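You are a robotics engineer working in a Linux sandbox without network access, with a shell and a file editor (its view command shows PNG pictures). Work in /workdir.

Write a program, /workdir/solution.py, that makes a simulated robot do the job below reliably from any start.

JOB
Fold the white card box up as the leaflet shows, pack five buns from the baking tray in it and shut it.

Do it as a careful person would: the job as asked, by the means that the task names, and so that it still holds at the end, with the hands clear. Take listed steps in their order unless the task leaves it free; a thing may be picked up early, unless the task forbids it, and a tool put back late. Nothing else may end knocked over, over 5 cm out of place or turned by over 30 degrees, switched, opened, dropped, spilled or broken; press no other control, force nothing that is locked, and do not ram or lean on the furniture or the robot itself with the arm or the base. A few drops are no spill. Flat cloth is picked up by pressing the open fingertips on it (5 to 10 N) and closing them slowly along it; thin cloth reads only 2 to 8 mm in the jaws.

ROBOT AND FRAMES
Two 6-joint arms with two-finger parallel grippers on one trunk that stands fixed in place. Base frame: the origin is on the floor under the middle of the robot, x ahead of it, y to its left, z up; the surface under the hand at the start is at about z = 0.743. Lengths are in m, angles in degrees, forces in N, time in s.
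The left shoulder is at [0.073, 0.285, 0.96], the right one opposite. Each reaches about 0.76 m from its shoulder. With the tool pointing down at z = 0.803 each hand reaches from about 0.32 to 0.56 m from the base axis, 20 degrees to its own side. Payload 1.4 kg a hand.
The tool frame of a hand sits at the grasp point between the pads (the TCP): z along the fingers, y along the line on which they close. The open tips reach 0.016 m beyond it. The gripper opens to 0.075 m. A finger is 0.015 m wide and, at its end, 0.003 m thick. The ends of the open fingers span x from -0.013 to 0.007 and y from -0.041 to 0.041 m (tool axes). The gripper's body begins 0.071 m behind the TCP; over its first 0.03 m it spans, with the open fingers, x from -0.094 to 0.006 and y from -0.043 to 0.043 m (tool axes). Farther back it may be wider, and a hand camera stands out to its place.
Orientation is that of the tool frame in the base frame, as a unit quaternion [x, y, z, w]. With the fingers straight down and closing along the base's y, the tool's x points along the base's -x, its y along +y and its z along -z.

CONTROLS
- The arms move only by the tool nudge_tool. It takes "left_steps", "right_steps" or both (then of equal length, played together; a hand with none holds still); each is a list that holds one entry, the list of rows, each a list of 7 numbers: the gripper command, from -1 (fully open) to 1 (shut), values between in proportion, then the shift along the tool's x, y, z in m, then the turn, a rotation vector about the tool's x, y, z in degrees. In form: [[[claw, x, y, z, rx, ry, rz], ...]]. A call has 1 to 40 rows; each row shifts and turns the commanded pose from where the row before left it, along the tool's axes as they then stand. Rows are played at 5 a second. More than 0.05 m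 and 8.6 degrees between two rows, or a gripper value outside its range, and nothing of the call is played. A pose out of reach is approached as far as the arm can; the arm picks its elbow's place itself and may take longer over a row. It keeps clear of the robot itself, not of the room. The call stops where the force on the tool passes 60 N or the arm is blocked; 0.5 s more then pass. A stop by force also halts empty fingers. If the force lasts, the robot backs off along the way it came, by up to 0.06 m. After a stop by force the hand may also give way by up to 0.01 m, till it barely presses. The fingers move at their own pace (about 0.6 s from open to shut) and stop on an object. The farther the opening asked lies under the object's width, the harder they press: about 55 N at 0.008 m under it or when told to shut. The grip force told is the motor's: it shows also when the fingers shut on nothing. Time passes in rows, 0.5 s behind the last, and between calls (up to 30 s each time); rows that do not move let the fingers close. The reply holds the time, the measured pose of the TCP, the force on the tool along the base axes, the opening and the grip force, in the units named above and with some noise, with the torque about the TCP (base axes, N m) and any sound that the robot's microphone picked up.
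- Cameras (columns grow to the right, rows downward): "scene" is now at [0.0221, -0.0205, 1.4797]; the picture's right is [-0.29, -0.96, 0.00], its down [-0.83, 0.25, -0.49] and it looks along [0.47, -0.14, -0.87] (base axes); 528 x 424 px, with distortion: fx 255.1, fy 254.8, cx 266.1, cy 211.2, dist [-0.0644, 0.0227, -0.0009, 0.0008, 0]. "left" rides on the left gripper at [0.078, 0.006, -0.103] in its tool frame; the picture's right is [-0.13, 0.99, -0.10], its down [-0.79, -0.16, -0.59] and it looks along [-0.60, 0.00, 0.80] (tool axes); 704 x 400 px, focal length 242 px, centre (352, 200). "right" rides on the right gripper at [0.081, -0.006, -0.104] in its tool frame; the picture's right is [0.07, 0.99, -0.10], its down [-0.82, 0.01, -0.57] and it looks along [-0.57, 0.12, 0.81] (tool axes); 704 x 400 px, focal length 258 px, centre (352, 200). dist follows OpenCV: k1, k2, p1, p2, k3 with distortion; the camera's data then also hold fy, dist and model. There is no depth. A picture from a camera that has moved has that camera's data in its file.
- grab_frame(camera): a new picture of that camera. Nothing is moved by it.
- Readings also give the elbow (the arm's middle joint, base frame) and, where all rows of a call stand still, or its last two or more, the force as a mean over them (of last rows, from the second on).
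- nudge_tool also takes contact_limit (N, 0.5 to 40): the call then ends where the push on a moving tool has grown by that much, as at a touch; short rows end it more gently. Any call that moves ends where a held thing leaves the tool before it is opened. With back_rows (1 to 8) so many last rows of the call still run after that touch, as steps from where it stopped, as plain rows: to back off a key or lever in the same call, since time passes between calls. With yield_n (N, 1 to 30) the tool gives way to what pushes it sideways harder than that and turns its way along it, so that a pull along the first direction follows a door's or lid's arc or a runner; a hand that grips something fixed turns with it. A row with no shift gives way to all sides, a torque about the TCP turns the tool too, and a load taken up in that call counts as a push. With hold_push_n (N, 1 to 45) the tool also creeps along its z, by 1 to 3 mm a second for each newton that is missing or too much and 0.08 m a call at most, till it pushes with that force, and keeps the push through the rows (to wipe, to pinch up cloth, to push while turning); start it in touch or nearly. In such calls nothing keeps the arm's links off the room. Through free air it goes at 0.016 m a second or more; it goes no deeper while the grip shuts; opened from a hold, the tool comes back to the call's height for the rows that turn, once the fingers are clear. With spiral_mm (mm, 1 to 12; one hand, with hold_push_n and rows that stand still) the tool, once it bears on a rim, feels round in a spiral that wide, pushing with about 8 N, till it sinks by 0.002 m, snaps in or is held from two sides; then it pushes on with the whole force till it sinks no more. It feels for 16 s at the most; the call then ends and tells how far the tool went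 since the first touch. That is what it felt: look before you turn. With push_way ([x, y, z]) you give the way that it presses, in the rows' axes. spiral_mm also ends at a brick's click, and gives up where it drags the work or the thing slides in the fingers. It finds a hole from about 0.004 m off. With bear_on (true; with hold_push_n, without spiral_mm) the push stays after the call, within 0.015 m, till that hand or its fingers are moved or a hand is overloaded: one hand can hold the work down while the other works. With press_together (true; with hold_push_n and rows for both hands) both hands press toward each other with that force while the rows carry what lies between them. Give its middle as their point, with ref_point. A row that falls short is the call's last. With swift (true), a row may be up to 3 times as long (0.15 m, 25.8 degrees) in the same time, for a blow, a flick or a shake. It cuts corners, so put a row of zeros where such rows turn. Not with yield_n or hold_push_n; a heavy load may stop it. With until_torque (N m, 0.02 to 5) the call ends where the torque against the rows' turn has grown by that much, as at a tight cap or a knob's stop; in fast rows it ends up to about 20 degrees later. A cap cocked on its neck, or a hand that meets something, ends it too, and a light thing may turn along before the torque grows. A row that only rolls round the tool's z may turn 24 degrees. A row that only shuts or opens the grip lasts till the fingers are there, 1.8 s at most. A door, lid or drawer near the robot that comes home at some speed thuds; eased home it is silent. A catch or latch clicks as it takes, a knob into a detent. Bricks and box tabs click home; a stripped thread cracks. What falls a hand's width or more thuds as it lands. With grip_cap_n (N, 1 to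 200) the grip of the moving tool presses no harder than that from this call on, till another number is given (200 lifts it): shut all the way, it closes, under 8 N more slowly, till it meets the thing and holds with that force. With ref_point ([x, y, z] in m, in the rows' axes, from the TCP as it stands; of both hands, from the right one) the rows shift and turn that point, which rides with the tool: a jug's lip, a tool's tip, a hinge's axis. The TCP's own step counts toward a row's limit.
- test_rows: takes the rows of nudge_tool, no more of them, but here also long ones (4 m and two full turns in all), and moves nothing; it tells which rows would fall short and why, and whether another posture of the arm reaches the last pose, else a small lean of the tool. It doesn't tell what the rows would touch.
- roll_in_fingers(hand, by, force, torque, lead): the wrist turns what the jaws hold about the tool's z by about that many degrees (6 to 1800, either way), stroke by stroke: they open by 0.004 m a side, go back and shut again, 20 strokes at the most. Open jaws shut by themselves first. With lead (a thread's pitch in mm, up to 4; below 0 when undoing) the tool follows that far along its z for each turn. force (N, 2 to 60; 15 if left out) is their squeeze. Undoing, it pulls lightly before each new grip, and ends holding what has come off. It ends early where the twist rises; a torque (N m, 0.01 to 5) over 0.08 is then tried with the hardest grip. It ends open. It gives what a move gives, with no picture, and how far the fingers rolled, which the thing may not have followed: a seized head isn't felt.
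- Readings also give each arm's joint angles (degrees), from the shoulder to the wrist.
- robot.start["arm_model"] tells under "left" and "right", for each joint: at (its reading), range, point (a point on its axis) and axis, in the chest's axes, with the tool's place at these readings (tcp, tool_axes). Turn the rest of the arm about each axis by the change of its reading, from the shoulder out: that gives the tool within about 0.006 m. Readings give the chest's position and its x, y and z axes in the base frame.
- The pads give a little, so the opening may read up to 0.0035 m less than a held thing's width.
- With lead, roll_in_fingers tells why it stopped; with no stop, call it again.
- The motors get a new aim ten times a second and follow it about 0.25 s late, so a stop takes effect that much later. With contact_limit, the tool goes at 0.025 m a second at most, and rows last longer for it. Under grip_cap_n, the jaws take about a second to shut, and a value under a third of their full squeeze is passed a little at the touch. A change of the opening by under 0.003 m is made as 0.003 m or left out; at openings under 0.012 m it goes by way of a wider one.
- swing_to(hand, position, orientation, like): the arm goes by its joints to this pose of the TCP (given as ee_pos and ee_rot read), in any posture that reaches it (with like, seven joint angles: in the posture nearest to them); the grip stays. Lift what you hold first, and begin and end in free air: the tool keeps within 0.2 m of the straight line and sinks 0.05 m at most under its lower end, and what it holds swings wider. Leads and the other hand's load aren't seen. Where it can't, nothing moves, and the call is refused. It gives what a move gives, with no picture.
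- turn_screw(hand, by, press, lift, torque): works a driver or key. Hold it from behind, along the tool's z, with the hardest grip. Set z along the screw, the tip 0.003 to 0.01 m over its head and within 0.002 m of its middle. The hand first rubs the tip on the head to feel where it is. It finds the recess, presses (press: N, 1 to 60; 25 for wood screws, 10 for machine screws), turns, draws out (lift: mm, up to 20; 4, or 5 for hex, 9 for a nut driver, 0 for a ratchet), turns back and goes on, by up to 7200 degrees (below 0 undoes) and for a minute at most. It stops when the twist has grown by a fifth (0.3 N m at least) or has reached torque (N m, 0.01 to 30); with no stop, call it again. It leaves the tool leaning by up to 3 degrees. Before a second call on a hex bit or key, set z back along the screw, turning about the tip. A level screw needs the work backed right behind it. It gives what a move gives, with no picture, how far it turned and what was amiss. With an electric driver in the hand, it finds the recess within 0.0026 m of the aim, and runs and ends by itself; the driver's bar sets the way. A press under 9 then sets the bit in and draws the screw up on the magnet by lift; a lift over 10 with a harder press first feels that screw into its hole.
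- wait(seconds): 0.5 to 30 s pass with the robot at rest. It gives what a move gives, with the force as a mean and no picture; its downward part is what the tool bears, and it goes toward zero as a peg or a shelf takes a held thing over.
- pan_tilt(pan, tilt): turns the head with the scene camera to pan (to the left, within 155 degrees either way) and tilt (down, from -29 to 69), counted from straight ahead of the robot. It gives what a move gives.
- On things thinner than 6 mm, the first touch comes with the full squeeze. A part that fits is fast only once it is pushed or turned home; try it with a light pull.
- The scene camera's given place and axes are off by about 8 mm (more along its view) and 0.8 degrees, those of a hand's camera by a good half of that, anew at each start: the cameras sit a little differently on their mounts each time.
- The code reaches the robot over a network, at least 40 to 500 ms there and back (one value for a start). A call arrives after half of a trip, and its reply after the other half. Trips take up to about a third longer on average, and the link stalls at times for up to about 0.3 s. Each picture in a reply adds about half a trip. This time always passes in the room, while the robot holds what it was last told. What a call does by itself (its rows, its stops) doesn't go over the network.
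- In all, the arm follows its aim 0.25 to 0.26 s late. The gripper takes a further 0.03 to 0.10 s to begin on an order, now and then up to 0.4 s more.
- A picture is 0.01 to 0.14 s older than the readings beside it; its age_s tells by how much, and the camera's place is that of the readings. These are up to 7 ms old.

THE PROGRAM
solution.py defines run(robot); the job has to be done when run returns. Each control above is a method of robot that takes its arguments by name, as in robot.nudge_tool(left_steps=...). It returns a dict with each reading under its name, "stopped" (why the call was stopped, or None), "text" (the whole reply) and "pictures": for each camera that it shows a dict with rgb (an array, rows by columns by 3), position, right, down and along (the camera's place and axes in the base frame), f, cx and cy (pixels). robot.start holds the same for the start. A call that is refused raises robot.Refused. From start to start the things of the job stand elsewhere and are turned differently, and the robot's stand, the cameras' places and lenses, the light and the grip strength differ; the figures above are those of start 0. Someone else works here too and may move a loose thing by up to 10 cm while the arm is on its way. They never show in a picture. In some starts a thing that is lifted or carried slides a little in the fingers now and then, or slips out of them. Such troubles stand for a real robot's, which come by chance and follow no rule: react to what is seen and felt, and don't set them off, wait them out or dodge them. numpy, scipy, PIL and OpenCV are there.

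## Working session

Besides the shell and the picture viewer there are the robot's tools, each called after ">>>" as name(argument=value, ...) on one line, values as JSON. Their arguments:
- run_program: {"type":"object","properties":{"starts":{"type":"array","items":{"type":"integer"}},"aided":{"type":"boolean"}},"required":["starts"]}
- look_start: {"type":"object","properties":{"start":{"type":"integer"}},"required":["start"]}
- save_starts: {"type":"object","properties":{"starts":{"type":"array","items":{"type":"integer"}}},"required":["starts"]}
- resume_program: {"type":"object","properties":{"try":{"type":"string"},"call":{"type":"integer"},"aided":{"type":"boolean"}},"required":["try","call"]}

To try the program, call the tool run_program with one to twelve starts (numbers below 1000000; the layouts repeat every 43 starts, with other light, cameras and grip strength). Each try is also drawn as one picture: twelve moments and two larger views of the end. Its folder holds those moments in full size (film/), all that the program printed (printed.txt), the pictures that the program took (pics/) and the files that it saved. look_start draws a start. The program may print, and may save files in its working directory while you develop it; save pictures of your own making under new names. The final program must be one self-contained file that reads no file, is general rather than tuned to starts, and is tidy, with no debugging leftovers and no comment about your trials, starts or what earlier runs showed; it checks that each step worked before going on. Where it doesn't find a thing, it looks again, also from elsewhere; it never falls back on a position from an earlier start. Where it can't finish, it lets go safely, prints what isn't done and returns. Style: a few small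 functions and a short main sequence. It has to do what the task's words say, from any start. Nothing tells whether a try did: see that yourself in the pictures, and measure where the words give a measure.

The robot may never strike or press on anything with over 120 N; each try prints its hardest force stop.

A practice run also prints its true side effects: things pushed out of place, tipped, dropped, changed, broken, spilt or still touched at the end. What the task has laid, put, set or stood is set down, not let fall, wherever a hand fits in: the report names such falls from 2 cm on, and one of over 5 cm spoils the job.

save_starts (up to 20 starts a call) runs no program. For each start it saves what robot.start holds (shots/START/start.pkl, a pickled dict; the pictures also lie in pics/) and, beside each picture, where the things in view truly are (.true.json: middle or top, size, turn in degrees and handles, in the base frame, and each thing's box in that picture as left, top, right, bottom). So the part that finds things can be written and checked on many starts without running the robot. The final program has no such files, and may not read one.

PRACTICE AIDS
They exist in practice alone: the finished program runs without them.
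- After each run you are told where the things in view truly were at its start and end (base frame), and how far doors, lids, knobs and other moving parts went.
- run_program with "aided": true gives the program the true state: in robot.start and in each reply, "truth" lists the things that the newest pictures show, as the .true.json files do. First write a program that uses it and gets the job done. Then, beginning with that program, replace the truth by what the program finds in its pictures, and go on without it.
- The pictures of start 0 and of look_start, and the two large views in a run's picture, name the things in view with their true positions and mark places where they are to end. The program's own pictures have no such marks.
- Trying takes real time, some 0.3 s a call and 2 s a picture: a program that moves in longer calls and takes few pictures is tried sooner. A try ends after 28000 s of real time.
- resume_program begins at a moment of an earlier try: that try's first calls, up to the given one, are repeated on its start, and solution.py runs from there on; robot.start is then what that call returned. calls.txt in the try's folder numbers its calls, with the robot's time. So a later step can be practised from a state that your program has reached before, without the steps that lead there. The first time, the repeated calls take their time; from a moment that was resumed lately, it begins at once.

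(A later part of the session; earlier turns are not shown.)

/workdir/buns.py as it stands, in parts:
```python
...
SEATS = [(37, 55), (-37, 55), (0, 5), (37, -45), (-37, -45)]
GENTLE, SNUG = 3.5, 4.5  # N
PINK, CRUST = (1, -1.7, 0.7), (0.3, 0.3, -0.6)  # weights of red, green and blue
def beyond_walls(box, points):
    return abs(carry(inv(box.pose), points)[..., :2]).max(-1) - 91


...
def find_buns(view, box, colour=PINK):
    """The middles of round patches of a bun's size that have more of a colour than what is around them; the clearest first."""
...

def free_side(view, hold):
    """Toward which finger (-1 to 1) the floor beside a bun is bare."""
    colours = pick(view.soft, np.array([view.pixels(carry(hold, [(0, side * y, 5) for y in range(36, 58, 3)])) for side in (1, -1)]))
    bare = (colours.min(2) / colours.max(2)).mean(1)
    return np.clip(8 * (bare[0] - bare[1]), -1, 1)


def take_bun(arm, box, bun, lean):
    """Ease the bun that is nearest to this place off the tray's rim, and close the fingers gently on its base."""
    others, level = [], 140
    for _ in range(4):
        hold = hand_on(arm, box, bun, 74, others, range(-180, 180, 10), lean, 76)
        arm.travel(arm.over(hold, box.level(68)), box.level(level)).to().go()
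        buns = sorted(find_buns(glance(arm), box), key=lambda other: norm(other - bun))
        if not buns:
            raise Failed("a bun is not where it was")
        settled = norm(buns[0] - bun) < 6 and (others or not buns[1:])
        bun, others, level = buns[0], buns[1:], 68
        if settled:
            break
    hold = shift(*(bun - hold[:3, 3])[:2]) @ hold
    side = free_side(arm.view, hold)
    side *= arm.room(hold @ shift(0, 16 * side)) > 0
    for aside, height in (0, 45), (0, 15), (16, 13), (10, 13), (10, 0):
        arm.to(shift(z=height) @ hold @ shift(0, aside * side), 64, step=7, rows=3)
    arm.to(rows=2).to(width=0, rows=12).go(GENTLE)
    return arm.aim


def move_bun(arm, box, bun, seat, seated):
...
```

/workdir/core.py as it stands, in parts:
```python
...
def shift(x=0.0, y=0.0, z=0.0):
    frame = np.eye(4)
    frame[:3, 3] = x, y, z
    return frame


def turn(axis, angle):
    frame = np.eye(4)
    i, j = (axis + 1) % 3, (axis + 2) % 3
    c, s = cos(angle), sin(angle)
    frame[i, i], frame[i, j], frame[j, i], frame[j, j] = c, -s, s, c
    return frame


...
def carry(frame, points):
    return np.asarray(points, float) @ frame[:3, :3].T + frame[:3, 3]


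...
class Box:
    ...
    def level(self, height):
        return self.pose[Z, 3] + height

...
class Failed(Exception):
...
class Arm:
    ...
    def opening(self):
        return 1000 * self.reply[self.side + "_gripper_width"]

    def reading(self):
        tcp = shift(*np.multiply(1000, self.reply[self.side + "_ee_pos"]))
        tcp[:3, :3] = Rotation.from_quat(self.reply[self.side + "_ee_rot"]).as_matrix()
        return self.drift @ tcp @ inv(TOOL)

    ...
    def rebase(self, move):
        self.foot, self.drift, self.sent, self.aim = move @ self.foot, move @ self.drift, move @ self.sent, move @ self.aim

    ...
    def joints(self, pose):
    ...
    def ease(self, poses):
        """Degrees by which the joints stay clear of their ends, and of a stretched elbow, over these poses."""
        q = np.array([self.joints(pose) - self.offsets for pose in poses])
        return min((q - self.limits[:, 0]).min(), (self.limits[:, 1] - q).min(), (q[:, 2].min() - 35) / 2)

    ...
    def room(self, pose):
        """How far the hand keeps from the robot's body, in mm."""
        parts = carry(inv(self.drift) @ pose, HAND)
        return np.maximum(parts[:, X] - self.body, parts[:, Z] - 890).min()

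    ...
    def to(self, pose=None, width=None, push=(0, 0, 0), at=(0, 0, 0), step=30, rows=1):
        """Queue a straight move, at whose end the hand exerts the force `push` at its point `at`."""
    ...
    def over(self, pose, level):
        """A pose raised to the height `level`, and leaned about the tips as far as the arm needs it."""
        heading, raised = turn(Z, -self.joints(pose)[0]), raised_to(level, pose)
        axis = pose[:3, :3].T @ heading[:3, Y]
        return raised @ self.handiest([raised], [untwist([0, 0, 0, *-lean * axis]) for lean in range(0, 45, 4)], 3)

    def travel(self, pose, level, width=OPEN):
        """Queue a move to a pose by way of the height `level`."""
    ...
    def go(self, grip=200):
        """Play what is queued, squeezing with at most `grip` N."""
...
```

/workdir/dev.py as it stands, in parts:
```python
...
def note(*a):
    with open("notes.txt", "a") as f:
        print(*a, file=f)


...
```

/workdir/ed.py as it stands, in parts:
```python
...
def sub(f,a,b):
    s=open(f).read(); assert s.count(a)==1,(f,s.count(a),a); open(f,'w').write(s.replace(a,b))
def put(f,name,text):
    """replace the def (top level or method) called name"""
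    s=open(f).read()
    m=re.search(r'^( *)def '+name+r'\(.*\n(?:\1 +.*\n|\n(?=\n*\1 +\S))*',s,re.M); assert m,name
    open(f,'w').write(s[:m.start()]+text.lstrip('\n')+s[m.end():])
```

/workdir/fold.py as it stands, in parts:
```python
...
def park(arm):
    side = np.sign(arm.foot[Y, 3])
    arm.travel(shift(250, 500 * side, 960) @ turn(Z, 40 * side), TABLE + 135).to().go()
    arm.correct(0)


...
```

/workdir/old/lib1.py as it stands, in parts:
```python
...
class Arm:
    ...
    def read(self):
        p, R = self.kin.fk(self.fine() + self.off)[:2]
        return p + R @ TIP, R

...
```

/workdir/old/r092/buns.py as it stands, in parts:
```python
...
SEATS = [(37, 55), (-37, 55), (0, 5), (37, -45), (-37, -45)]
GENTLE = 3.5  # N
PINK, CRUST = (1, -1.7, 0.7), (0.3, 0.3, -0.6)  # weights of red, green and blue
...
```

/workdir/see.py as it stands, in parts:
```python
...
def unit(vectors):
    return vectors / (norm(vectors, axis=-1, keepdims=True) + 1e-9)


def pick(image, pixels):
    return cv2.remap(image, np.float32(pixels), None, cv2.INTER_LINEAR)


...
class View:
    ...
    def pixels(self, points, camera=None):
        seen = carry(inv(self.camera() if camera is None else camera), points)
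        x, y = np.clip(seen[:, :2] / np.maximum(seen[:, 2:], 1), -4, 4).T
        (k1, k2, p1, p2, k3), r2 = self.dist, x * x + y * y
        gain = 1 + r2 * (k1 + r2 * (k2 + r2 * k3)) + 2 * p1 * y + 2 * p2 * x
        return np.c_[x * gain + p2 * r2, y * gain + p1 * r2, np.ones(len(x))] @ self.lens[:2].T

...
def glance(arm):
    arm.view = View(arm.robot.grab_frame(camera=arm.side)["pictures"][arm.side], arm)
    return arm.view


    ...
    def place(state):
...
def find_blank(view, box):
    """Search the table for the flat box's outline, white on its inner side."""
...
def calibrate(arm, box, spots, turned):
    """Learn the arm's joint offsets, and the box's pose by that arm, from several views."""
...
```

View /workdir/v/a.png

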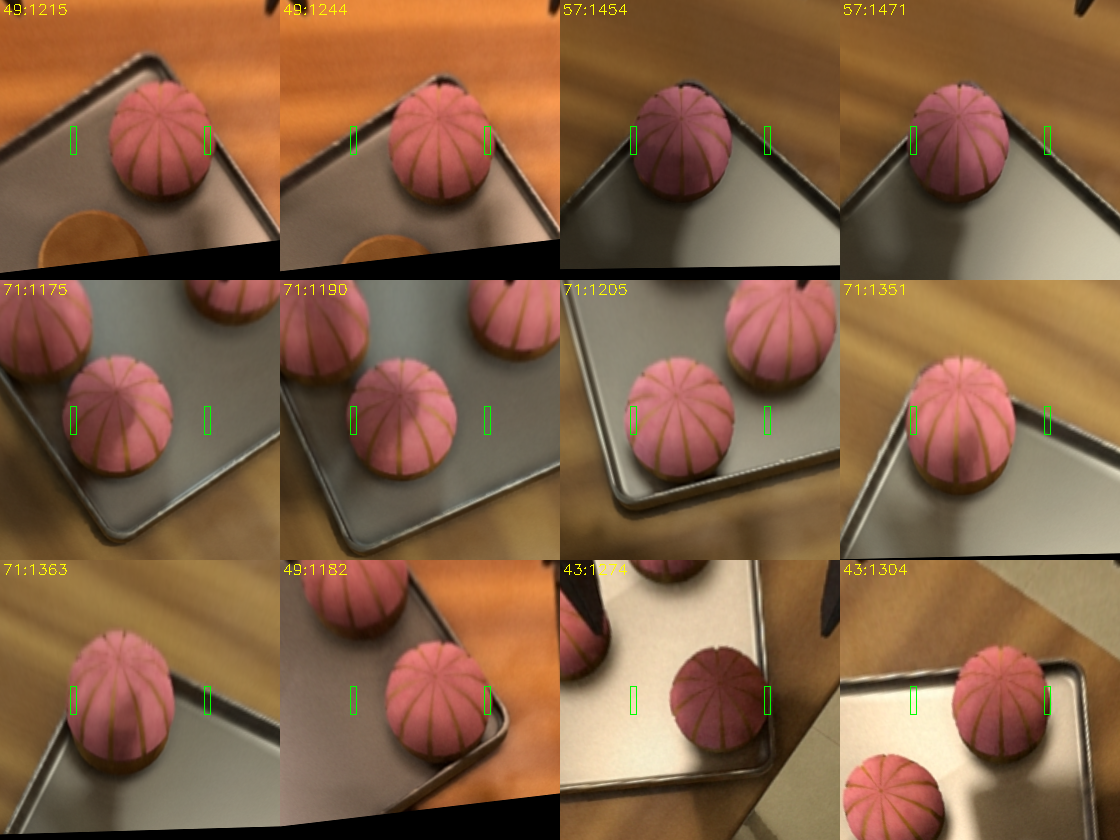

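```bash
cd /workdir && mkdir -p old/r094 && cp core.py see.py fold.py buns.py job.py old/r094/ && python3 - <<'E'
from ed import *
sub('buns.py','GENTLE, SNUG = 3.5, 4.5  # N','GENTLE = 3.5  # N')
put('buns.py','hand_on','''
def bare_floor(view, hold):
    """How bare (0 to 1) the floor is beyond each finger: the tray is grey, unlike the buns and the table."""
    along = unit(np.cross(hold[:3, Y], (0, 0, 1)))
    spots = [[carry(hold, (0, side * y, 5)) + x * along for y in range(38, 63, 4) for x in (-11, 0, 11)] for side in (1, -1)]
    colours = pick(view.soft, np.array([view.pixels(some) for some in spots]))
    return np.percentile(colours.min(2) / colours.max(2), (5, 25, 50), axis=1).mean(0)


def hand_on(arm, box, place, width, others, yaws, lean, rise, view=None):
    """The pose on a bun in this place that is within reach, keeps the fingers clear of the walls
    and the other buns, has bare floor to one side, and leans about as much as asked."""
    parts = [(x, side * (width / 2 + 3 + 0.36 * z), z) for side in (-1, 1) for z in (0, 20, 50) for x in (-9, 8 + 0.8 * z)]

    def pose(way):
        return shift(*place[:2], box.level(2)) @ turn(Z, way[0]) @ turn(Y, -way[1])

    def worth(way):
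        fingers = carry(pose(way), parts)
        gaps = [6, (np.sign(beyond_walls(box, place)) * beyond_walls(box, fingers)).min(), *(norm(fingers - bun, axis=1).min() - 27 for bun in others)]
        reach = min(3, arm.ease([pose(way) @ shift(0, -24), pose(way) @ shift(0, 24), shift(z=rise) @ pose(way)]), arm.room(pose(way)) / 8)
        return min(gaps) + 4 * reach + floor[way[0]] - abs(way[1] - lean) / 6 - abs(arm.joints(pose(way))[5]) / 60

    floor = {yaw: 40 * bare_floor(view, pose((yaw, 0))).max() if view else 0 for yaw in yaws}
    return pose(max(itertools.product(yaws, range(0, 45, 4)), key=worth))
''')
s=open('buns.py').read();i=s.index('def free_side');j=s.index('def take_bun');open('buns.py','w').write(s[:i]+s[j:])
put('buns.py','take_bun','''
def take_bun(arm, box, bun, lean):
    """Ease the bun that is nearest to this place off the tray's rim, and close the fingers gently on its base."""
    others, view = [], None
    for count in range(5):
        hold = hand_on(arm, box, bun, 76, others, range(-180, 180, 10), lean, 76, view)
        arm.travel(arm.over(hold, box.level(68)), box.level(68 if count else 140)).to().go()
        view = glance(arm)
        buns = sorted(find_buns(view, box), key=lambda other: norm(other - bun))
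        if not buns:
            raise Failed("a bun is not where it was")
        before, bun, others = bun, buns[0], buns[1:]
        if count and norm(bun - before) < 6:
            break
    hold = shift(*(bun - before)[:2]) @ hold
    side = np.clip(8 * bare_floor(view, hold) @ (1, -1), -1, 1) * (beyond_walls(box, bun) > 0)
    side *= arm.room(hold @ shift(0, 24 * side)) > 0
    for aside, height in (0, 45), (0, 15), (24, 13), (12, 13), (12, 0):
        arm.to(shift(z=height) @ hold @ shift(0, aside * side), 70, step=7, rows=3)
    arm.to(rows=2).to(width=0, rows=13).go(GENTLE)
    return arm.aim
''')
s=open('buns.py').read().replace('SNUG','GENTLE');open('buns.py','w').write(s)
put('dev.py','free_side','''
def take_bun(arm, box, *a, real=take_bun):
    r = real(arm, box, *a)
    note("    took", np.round(100 * bare_floor(arm.view, r)), f"lean {math.degrees(math.asin(r[2, 0])):.0f}")
    return r
''')
E
cat > x10.py <<'E'


def main(L, R, box, table):
    view = table.view()
    find_blank(view, box)
    seen = box.pose
    spots = [shift(0, -170, 90) @ turn(Z, 80) @ turn(Y, -15), shift(-60, -130, 120) @ turn(X, 15) @ turn(Z, 20), shift(30, -160, 120) @ turn(X, 20) @ turn(Z, 140)]
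    calibrate(R, box, spots, 3)
    move = shift(*(R.reading() - R.pose())[:3, 3])
    R.rebase(move)
    box.pose = move @ box.pose
    table.drift = box.pose @ inv(seen) @ table.drift
    park(R)
    buns = find_buns(table.view(), box)
    for k in range(20):
        try:
            hold = take_bun(R, box, buns[k % len(buns)], 20)
            buns[k % len(buns)] = np.r_[hold[:2, 3], box.level(15)]
            out = [f"z{(R.pose() - R.aim)[Z, 3]:.0f}", f"g{R.reply['right_grasp_force']:.1f}", f"{R.opening():.1f}"]
            try:
                for h in 10, 38, 66:
                    R.to(shift(z=h) @ hold, step=8).go(GENTLE)
                    out.append(f"{R.opening():.1f}")
                there = R.over(shift(400, 100, box.level(66)) @ turn(Z, 70) @ turn(Y, -20), 0)
                R.travel(there, box.level(66), 0).to(rows=8).go(GENTLE)
                out.append(f"{R.opening():.1f}")
                R.travel(shift(z=66) @ hold, box.level(66), 0).go(GENTLE)
                out.append(f"{R.opening():.1f}")
                if R.opening() > 20:
                    R.to(hold, step=8).to(rows=2).go(GENTLE)
            except Failed as e:
                out.append(f"LOST {R.opening():.1f} {e}")
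            note("@@", k, *out)
            R.to(width=max(55, R.opening() + 10), rows=4).to(R.aim @ shift(z=30), step=8).go(GENTLE)
        except Failed as e:
            note("@@", k, e)
E
python3 mk.py x10.py; python3 dry.py 1 9 20
```

```text
Traceback (most recent call last):
  File "/workdir/dry.py", line 43, in <module>
    run(robot);print(st,round(robot.t),robot.n,end='; ')
    ~~~^^^^^^^
  File "<string>", line 1215, in run
  File "<string>", line 1200, in attempt
  File "<string>", line 1153, in pack_the_buns
  File "/workdir/dry.py", line 42, in move_bun
    real(arm,box,bun,seat,*a);bun[:]=carry(box.pose,[*seat,15])
    ~~~~^^^^^^^^^^^^^^^^^^^^^
  File "<string>", line 1025, in move_bun
  File "<string>", line 1004, in take_bun
  File "<string>", line 996, in hand_on
  File "<string>", line 978, in bare_floor
AttributeError: 'types.SimpleNamespace' object has no attribute 'soft'
```

```bash
cd /workdir && ls && cat core.py
```

```text
bites.py
blanks.pkl
brief.sh
bt.py
bunframes.pkl
buns.py
cal2.pkl
charts.py
core.py
crop.py
dev.py
dry.py
e1.py
e2.py
ed.py
edges.pkl
fold.py
forces.py
gp.py
gr.py
hb.py
hits.pkl
j.py
job.py
latch.py
lay.py
lib0.py
lk.py
lk2.py
loc.pkl
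maps.py
marks.py
mk.py
mont.py
nt.sh
off.py
old
ov.py
pic.py
pics
runs
see.py
shots
show.py
solution.py
start0
stats.py
strokes.py
strokes_small.pkl
t15.py
t16.py
t17.py
t18.py
t19.py
t20.py
t21.py
t22.py
t23.py
t24.py
t25.py
t26.py
t27.py
t28.py
t29.py
t30.py
t31.py
t32.py
t33.py
t34.py
t35.py
t36.py
t37.py
t38.py
t39.py
t40.py
t41.py
t42.py
t43.py
t44.py
t45.py
t46.py
t47.py
t48.py
t49.py
t50.py
t51.py
t52.py
t53.py
t54.py
top.py
v
vis0.py
vis1.py
x1.py
x10.py
x2.py
x3.py
x4.py
x5.py
x6.py
x7.py
x8.py
x9.py
import itertools
import math
from contextlib import suppress

import cv2
import numpy as np
from numpy.linalg import inv, norm
from scipy.ndimage import binary_opening, distance_transform_edt, label
from scipy.optimize import least_squares
from scipy.spatial.transform import Rotation

# ---------------------------------------------------------------- frames (4 x 4, mm, degrees)

X, Y, Z = 0, 1, 2


def sin(angle):
    return math.sin(math.radians(angle))


def cos(angle):
    return math.cos(math.radians(angle))


def shift(x=0.0, y=0.0, z=0.0):
    frame = np.eye(4)
    frame[:3, 3] = x, y, z
    return frame


def turn(axis, angle):
    frame = np.eye(4)
    i, j = (axis + 1) % 3, (axis + 2) % 3
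    c, s = cos(angle), sin(angle)
    frame[i, i], frame[i, j], frame[j, i], frame[j, j] = c, -s, s, c
    return frame


def twist(frame):
    """A frame as six numbers: its shift and its rotation vector."""
    return np.r_[frame[:3, 3], Rotation.from_matrix(frame[:3, :3]).as_rotvec(degrees=True)]


def untwist(six):
    frame = shift(*six[:3])
    frame[:3, :3] = Rotation.from_rotvec(six[3:6], degrees=True).as_matrix()
    return frame


def raised_to(level, frame):
    return shift(z=max(0, level - frame[Z, 3])) @ frame


def carry(frame, points):
    return np.asarray(points, float) @ frame[:3, :3].T + frame[:3, 3]


# ---------------------------------------------------------------- the box

def mirrored(half):
    return half + [(-x, y) for x, y in half[::-1]]


def flipped(outline):
    return [(-x, y) for x, y in outline[::-1]]


FRONT_EAR = [(47.3, 0), (47.3, 38.5), (36.5, 59.2), (2.5, 59.2), (2.5, 0)]
BACK_EAR = [(47.3, 0), (47.3, 36.5), (36.5, 56.2), (2.5, 56.2), (2.5, 0)]
WING = [(175.3, 0), (159.3, 40.7), (51, 40.7), (23.3, 26.5), (9, 13), (5.4, 0)]
SIDE = mirrored([(93.2, 0), (93.2, 49.5)])

# Panel: parent, place of its crease on the parent (x, y, heading), outline.
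# A panel's x runs along its crease, its y away from the crease, its z out of its inner face.
PANELS = {
    "base": (None, (0, 0, 0), mirrored([(91.5, -96.5), (91.5, 96.5)])),
    "left side": ("base", (-91.5, 0, 90), SIDE),
    "right side": ("base", (91.5, 0, -90), SIDE),
    "left front ear": ("left side", (-93.2, 0, 90), FRONT_EAR),
    "right front ear": ("right side", (93.2, 0, -90), flipped(FRONT_EAR)),
    "left back ear": ("left side", (93.2, 0, -90), flipped(BACK_EAR)),
    "right back ear": ("right side", (-93.2, 0, 90), BACK_EAR),
    "front wall": ("base", (0, -96.5, 180), mirrored([(93, 0), (93, 49)])),
    "wall top": ("front wall", (0, 49, 0), mirrored([(88, 0), (88, 6.7)])),
    "inner wall": ("wall top", (0, 6.7, 0), mirrored([(88, 0), (86, 45.7), (69, 45.7), (67, 48.7), (35, 48.7), (33, 45.7)])),
    "back wall": ("base", (0, 96.5, 0), mirrored([(91, 0), (91, 49.8)])),
    "lid": ("back wall", (0, 49.8, 0), mirrored([(87, 0), (87, 182.3)])),
    "left lid wing": ("lid", (-87, 0, 90), WING),
    "right lid wing": ("lid", (87, 0, -90), flipped(WING)),
    "lid flap": ("lid", (0, 182.3, 0), mirrored([(81, 0), (70, 40.4)])),
}


class Box:
    """Where the box is (the middle of its base) and how far each crease is folded."""

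    def __init__(self, pose):
        self.pose = pose
        self.angles = dict.fromkeys(PANELS, 0.0)
        self.loose = {}  # the creases worked since they were last seen, with the angles that they had then

    def expect(self, name, angle):
        self.angles[name] = max(angle, self.loose.setdefault(name, self.angles[name]))

    def crease(self, name):
        parent, (x, y, heading), _ = PANELS[name]
        return (self.panel(parent) if parent else self.pose) @ shift(x, y) @ turn(Z, heading)

    def panel(self, name):
        return self.crease(name) @ turn(X, self.angles[name])

    def corners(self, name):
        return carry(self.panel(name), np.pad(PANELS[name][2], ((0, 0), (0, 1))))

    def level(self, height):
        return self.pose[Z, 3] + height

    def is_at(self, pose, within):
        off = twist(inv(self.pose) @ pose)
        return norm(off[:2]) < within and abs(off[5]) < within / 3


def carried_by(name):
    return [name] + [other for child in PANELS if PANELS[child][0] == name for other in carried_by(child)]


def depth(name):
    return max(y for _, y in PANELS[name][2])


# ---------------------------------------------------------------- the arms

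OPEN = 75
TOOL = shift(z=16) @ turn(Y, 180)  # the TCP in a hand's frame, which lies between the tips, z up the fingers
STIFFNESS = np.radians([80e3, 80e3, 80e3, 10e3, 10e3, 10e3]) * np.pi / 180
FRICTION = np.array([0.13, 0.25, 0.25, 0.2, 0.2, 0.2])  # degrees by which each joint trails its aim
UPPER_ARM, FOREARM, ELBOW_CRANK = 264.0, 252.3, 13.8
HAND = [(0, 45, 0), (0, -45, 0), (0, 60, 95), (0, -60, 95), (92, 58, 95), (92, -58, 95), (-100, 0, 120)]


class Failed(Exception):
    pass


class Arm:
    def __init__(self, robot, side):
        model = robot.start["arm_model"][side]
        self.robot, self.side, self.reply = robot, side, robot.start
        self.foot = shift(*1000 * np.add(model["point"][0], robot.start["chest position"])[:2], 1000 * robot.start["chest position"][2])
        self.limits = np.delete(model["range"], 2, axis=0)
        self.offsets = self.usual = self.lag = np.zeros(6)
        self.bracket = self.drift = np.eye(4)
        self.body = 170  # how far ahead the robot's body is taken to reach
        self.sent, self.width, self.clicked = self.reading(), self.opening(), False
        self.forget()

    def forget(self):
        self.queue, self.aim, self.load = [], self.pose(), np.zeros((3, 4))

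    def fail(self, why):
        self.forget()
        raise Failed(f"the {self.side} arm {why}")

    def opening(self):
        return 1000 * self.reply[self.side + "_gripper_width"]

    def reading(self):
        tcp = shift(*np.multiply(1000, self.reply[self.side + "_ee_pos"]))
        tcp[:3, :3] = Rotation.from_quat(self.reply[self.side + "_ee_rot"]).as_matrix()
        return self.drift @ tcp @ inv(TOOL)

    def pose(self):
        return self.forward(self.joints(self.reading()) + self.offsets)

    def correct(self, play):
        self.offsets = self.usual + play
        self.aim, self.sent = self.pose(), self.forward(self.joints(self.reading()) + self.lag)

    def rebase(self, move):
        self.foot, self.drift, self.sent, self.aim = move @ self.foot, move @ self.drift, move @ self.sent, move @ self.aim

    def forward(self, q):
        elbow = self.foot @ turn(Z, -q[0]) @ shift(20) @ turn(Y, q[1]) @ shift(z=UPPER_ARM)
        wrist = elbow @ turn(Y, q[2] - ELBOW_CRANK) @ shift(z=FOREARM) @ turn(Y, q[3] + ELBOW_CRANK - 180)
        return wrist @ shift(z=-74) @ turn(X, q[4] - 90) @ turn(Z, q[5]) @ shift(-44, 0, -182.7)

    def joints(self, pose):
        wrist = inv(self.foot) @ pose @ shift(44, 0, 182.7)
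        swing = -math.degrees(math.atan2(wrist[Y, 3], wrist[X, 3]))
        wrist = turn(Z, swing) @ wrist
        pitch = math.atan2(wrist[X, Z], wrist[Z, Z])
        out, up = wrist[X, 3] + 74 * math.sin(pitch) - 20, wrist[Z, 3] + 74 * math.cos(pitch)
        bend = math.acos(np.clip((out ** 2 + up ** 2 - UPPER_ARM ** 2 - FOREARM ** 2) / (2 * UPPER_ARM * FOREARM), -1, 1))
        rise = math.atan2(out, up) - math.atan2(FOREARM * math.sin(bend), UPPER_ARM + FOREARM * math.cos(bend))
        q = np.degrees([rise, bend, pitch - rise - bend, -math.asin(wrist[Y, Z]), math.atan2(wrist[Y, X], wrist[Y, Y])])
        return np.r_[swing, q + [0, ELBOW_CRANK, 180 - ELBOW_CRANK, 90, 0]]

    def levers(self, q):
        """How a degree of each joint changes the hand's frame."""
        return np.array([self.forward(q + nudge) - self.forward(q - nudge) for nudge in np.eye(6) / 2])[:, :3]

    def needed_push(self, most):
        """The force that would bring the hand to its aim against what now holds it back."""
        levers = self.levers(self.joints(self.aim))[..., 3]
        push = self.load[:, 3] + np.linalg.solve(levers.T / STIFFNESS @ levers + np.eye(3), (self.aim - self.pose())[:3, 3])
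        return push / max(1, norm(push) / most)

    def ease(self, poses):
        """Degrees by which the joints stay clear of their ends, and of a stretched elbow, over these poses."""
        q = np.array([self.joints(pose) - self.offsets for pose in poses])
        return min((q - self.limits[:, 0]).min(), (self.limits[:, 1] - q).min(), (q[:, 2].min() - 35) / 2)

    def handiest(self, poses, ways, plenty=8):
        """The first of these turns of the hand in which it takes all the poses with ease."""
        return max(ways, key=lambda way: min(plenty, self.ease([pose @ way for pose in poses]), *(4 + self.room(pose @ way) / 4 for pose in poses)))

    def room(self, pose):
        """How far the hand keeps from the robot's body, in mm."""
        parts = carry(inv(self.drift) @ pose, HAND)
        return np.maximum(parts[:, X] - self.body, parts[:, Z] - 890).min()

    def command(self, q, load):
        """Where to aim the soft joints so that they overcome their friction and exert a load.
        Where that aim would lie in the robot's body, the push is slanted a little outward, and then lessened."""
        levers = self.levers(q)
        for give in np.linspace(0, 2, 21):
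            beyond = min(1, 2 - give) * np.tensordot(levers, load - np.outer([min(1, give) / 5, 0, 0], load[Z])) / STIFFNESS
            pose = self.forward(q - self.offsets + self.lag + beyond / max(1, abs(beyond).max() / 24, norm(beyond @ levers[..., 3]) / 222))
            if self.room(pose) > 0:
                break
        return pose

    def to(self, pose=None, width=None, push=(0, 0, 0), at=(0, 0, 0), step=30, rows=1):
        """Queue a straight move, at whose end the hand exerts the force `push` at its point `at`."""
        start, before = self.aim, self.load
        self.aim, self.load = start if pose is None else pose, np.outer(push, [*at, 1])
        self.width = self.width if width is None else width
        way = twist(inv(start) @ self.aim)
        rows = math.ceil(max(rows, norm(way[:3]) / step, norm(way[3:]) / 8, norm(push - before[:, 3]) / 7))
        q = self.joints(start)
        for part in np.arange(1, rows + 1) / rows:
            goal = start @ untwist(way * part)
            if self.ease([goal]) < -3:
                self.fail("can't reach its work")
            self.lag, q = np.clip(self.lag + self.joints(goal) - q, -FRICTION, FRICTION), self.joints(goal)
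            self.queue.append((self.command(q, before + part * (self.load - before)), self.width))
        return self

    def over(self, pose, level):
        """A pose raised to the height `level`, and leaned about the tips as far as the arm needs it."""
        heading, raised = turn(Z, -self.joints(pose)[0]), raised_to(level, pose)
        axis = pose[:3, :3].T @ heading[:3, Y]
        return raised @ self.handiest([raised], [untwist([0, 0, 0, *-lean * axis]) for lean in range(0, 45, 4)], 3)

    def travel(self, pose, level, width=OPEN):
        """Queue a move to a pose by way of the height `level`."""
        if self.aim[Z, 3] < level:
            self.to(self.over(self.aim, level))
        here, there = self.joints(self.aim), self.joints(self.over(pose, level))
        for q in np.linspace(here, there, 2 + int(max(norm(there - here) / 8, norm((pose - self.aim)[:2, 3]) / 45)))[1:]:
            self.to(raised_to(level, self.forward(q)), width, step=48)
        return self.to(pose)

    def go(self, grip=200):
        """Play what is queued, squeezing with at most `grip` N."""
        while self.queue:
            rows, sent = [], self.sent
            while len(rows) < min(40, len(self.queue)):
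                pose, width = self.queue[len(rows)]
                way = twist(inv(sent @ TOOL) @ pose @ TOOL)
                parts = math.ceil(max(1, norm(way[:3]) / 49, norm(way[3:]) / 8.5))
                sent = sent @ TOOL @ untwist(way / parts) @ inv(TOOL)
                if parts > 1:
                    self.queue.insert(len(rows), (sent, width))
                rows.append(np.r_[np.clip(1 - 2 * width / OPEN, -1, 1), way[:3] / parts / 1000, way[3:] / parts].tolist())
            verdict = self.robot.test_rows(**{self.side + "_steps": [rows]})["text"]
            if self.side + " hand would fall short" in verdict:
                self.body += 12 * ("robot's body" in verdict and self.body < 200)
                self.fail("has no room for its work")
            self.reply, self.sent = self.robot.nudge_tool(**{self.side + "_steps": [rows]}, grip_cap_n=grip), sent
            self.clicked |= "click" in verdict + self.reply["text"]
            if self.reply["stopped"]:
                self.other.reply = self.reply
                self.sent, self.other.sent = self.reading(), self.other.reading()
                self.fail("lost its hold" if "left the tool" in self.reply["stopped"] else "was stopped on its way")
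            del self.queue[:len(rows)]
```

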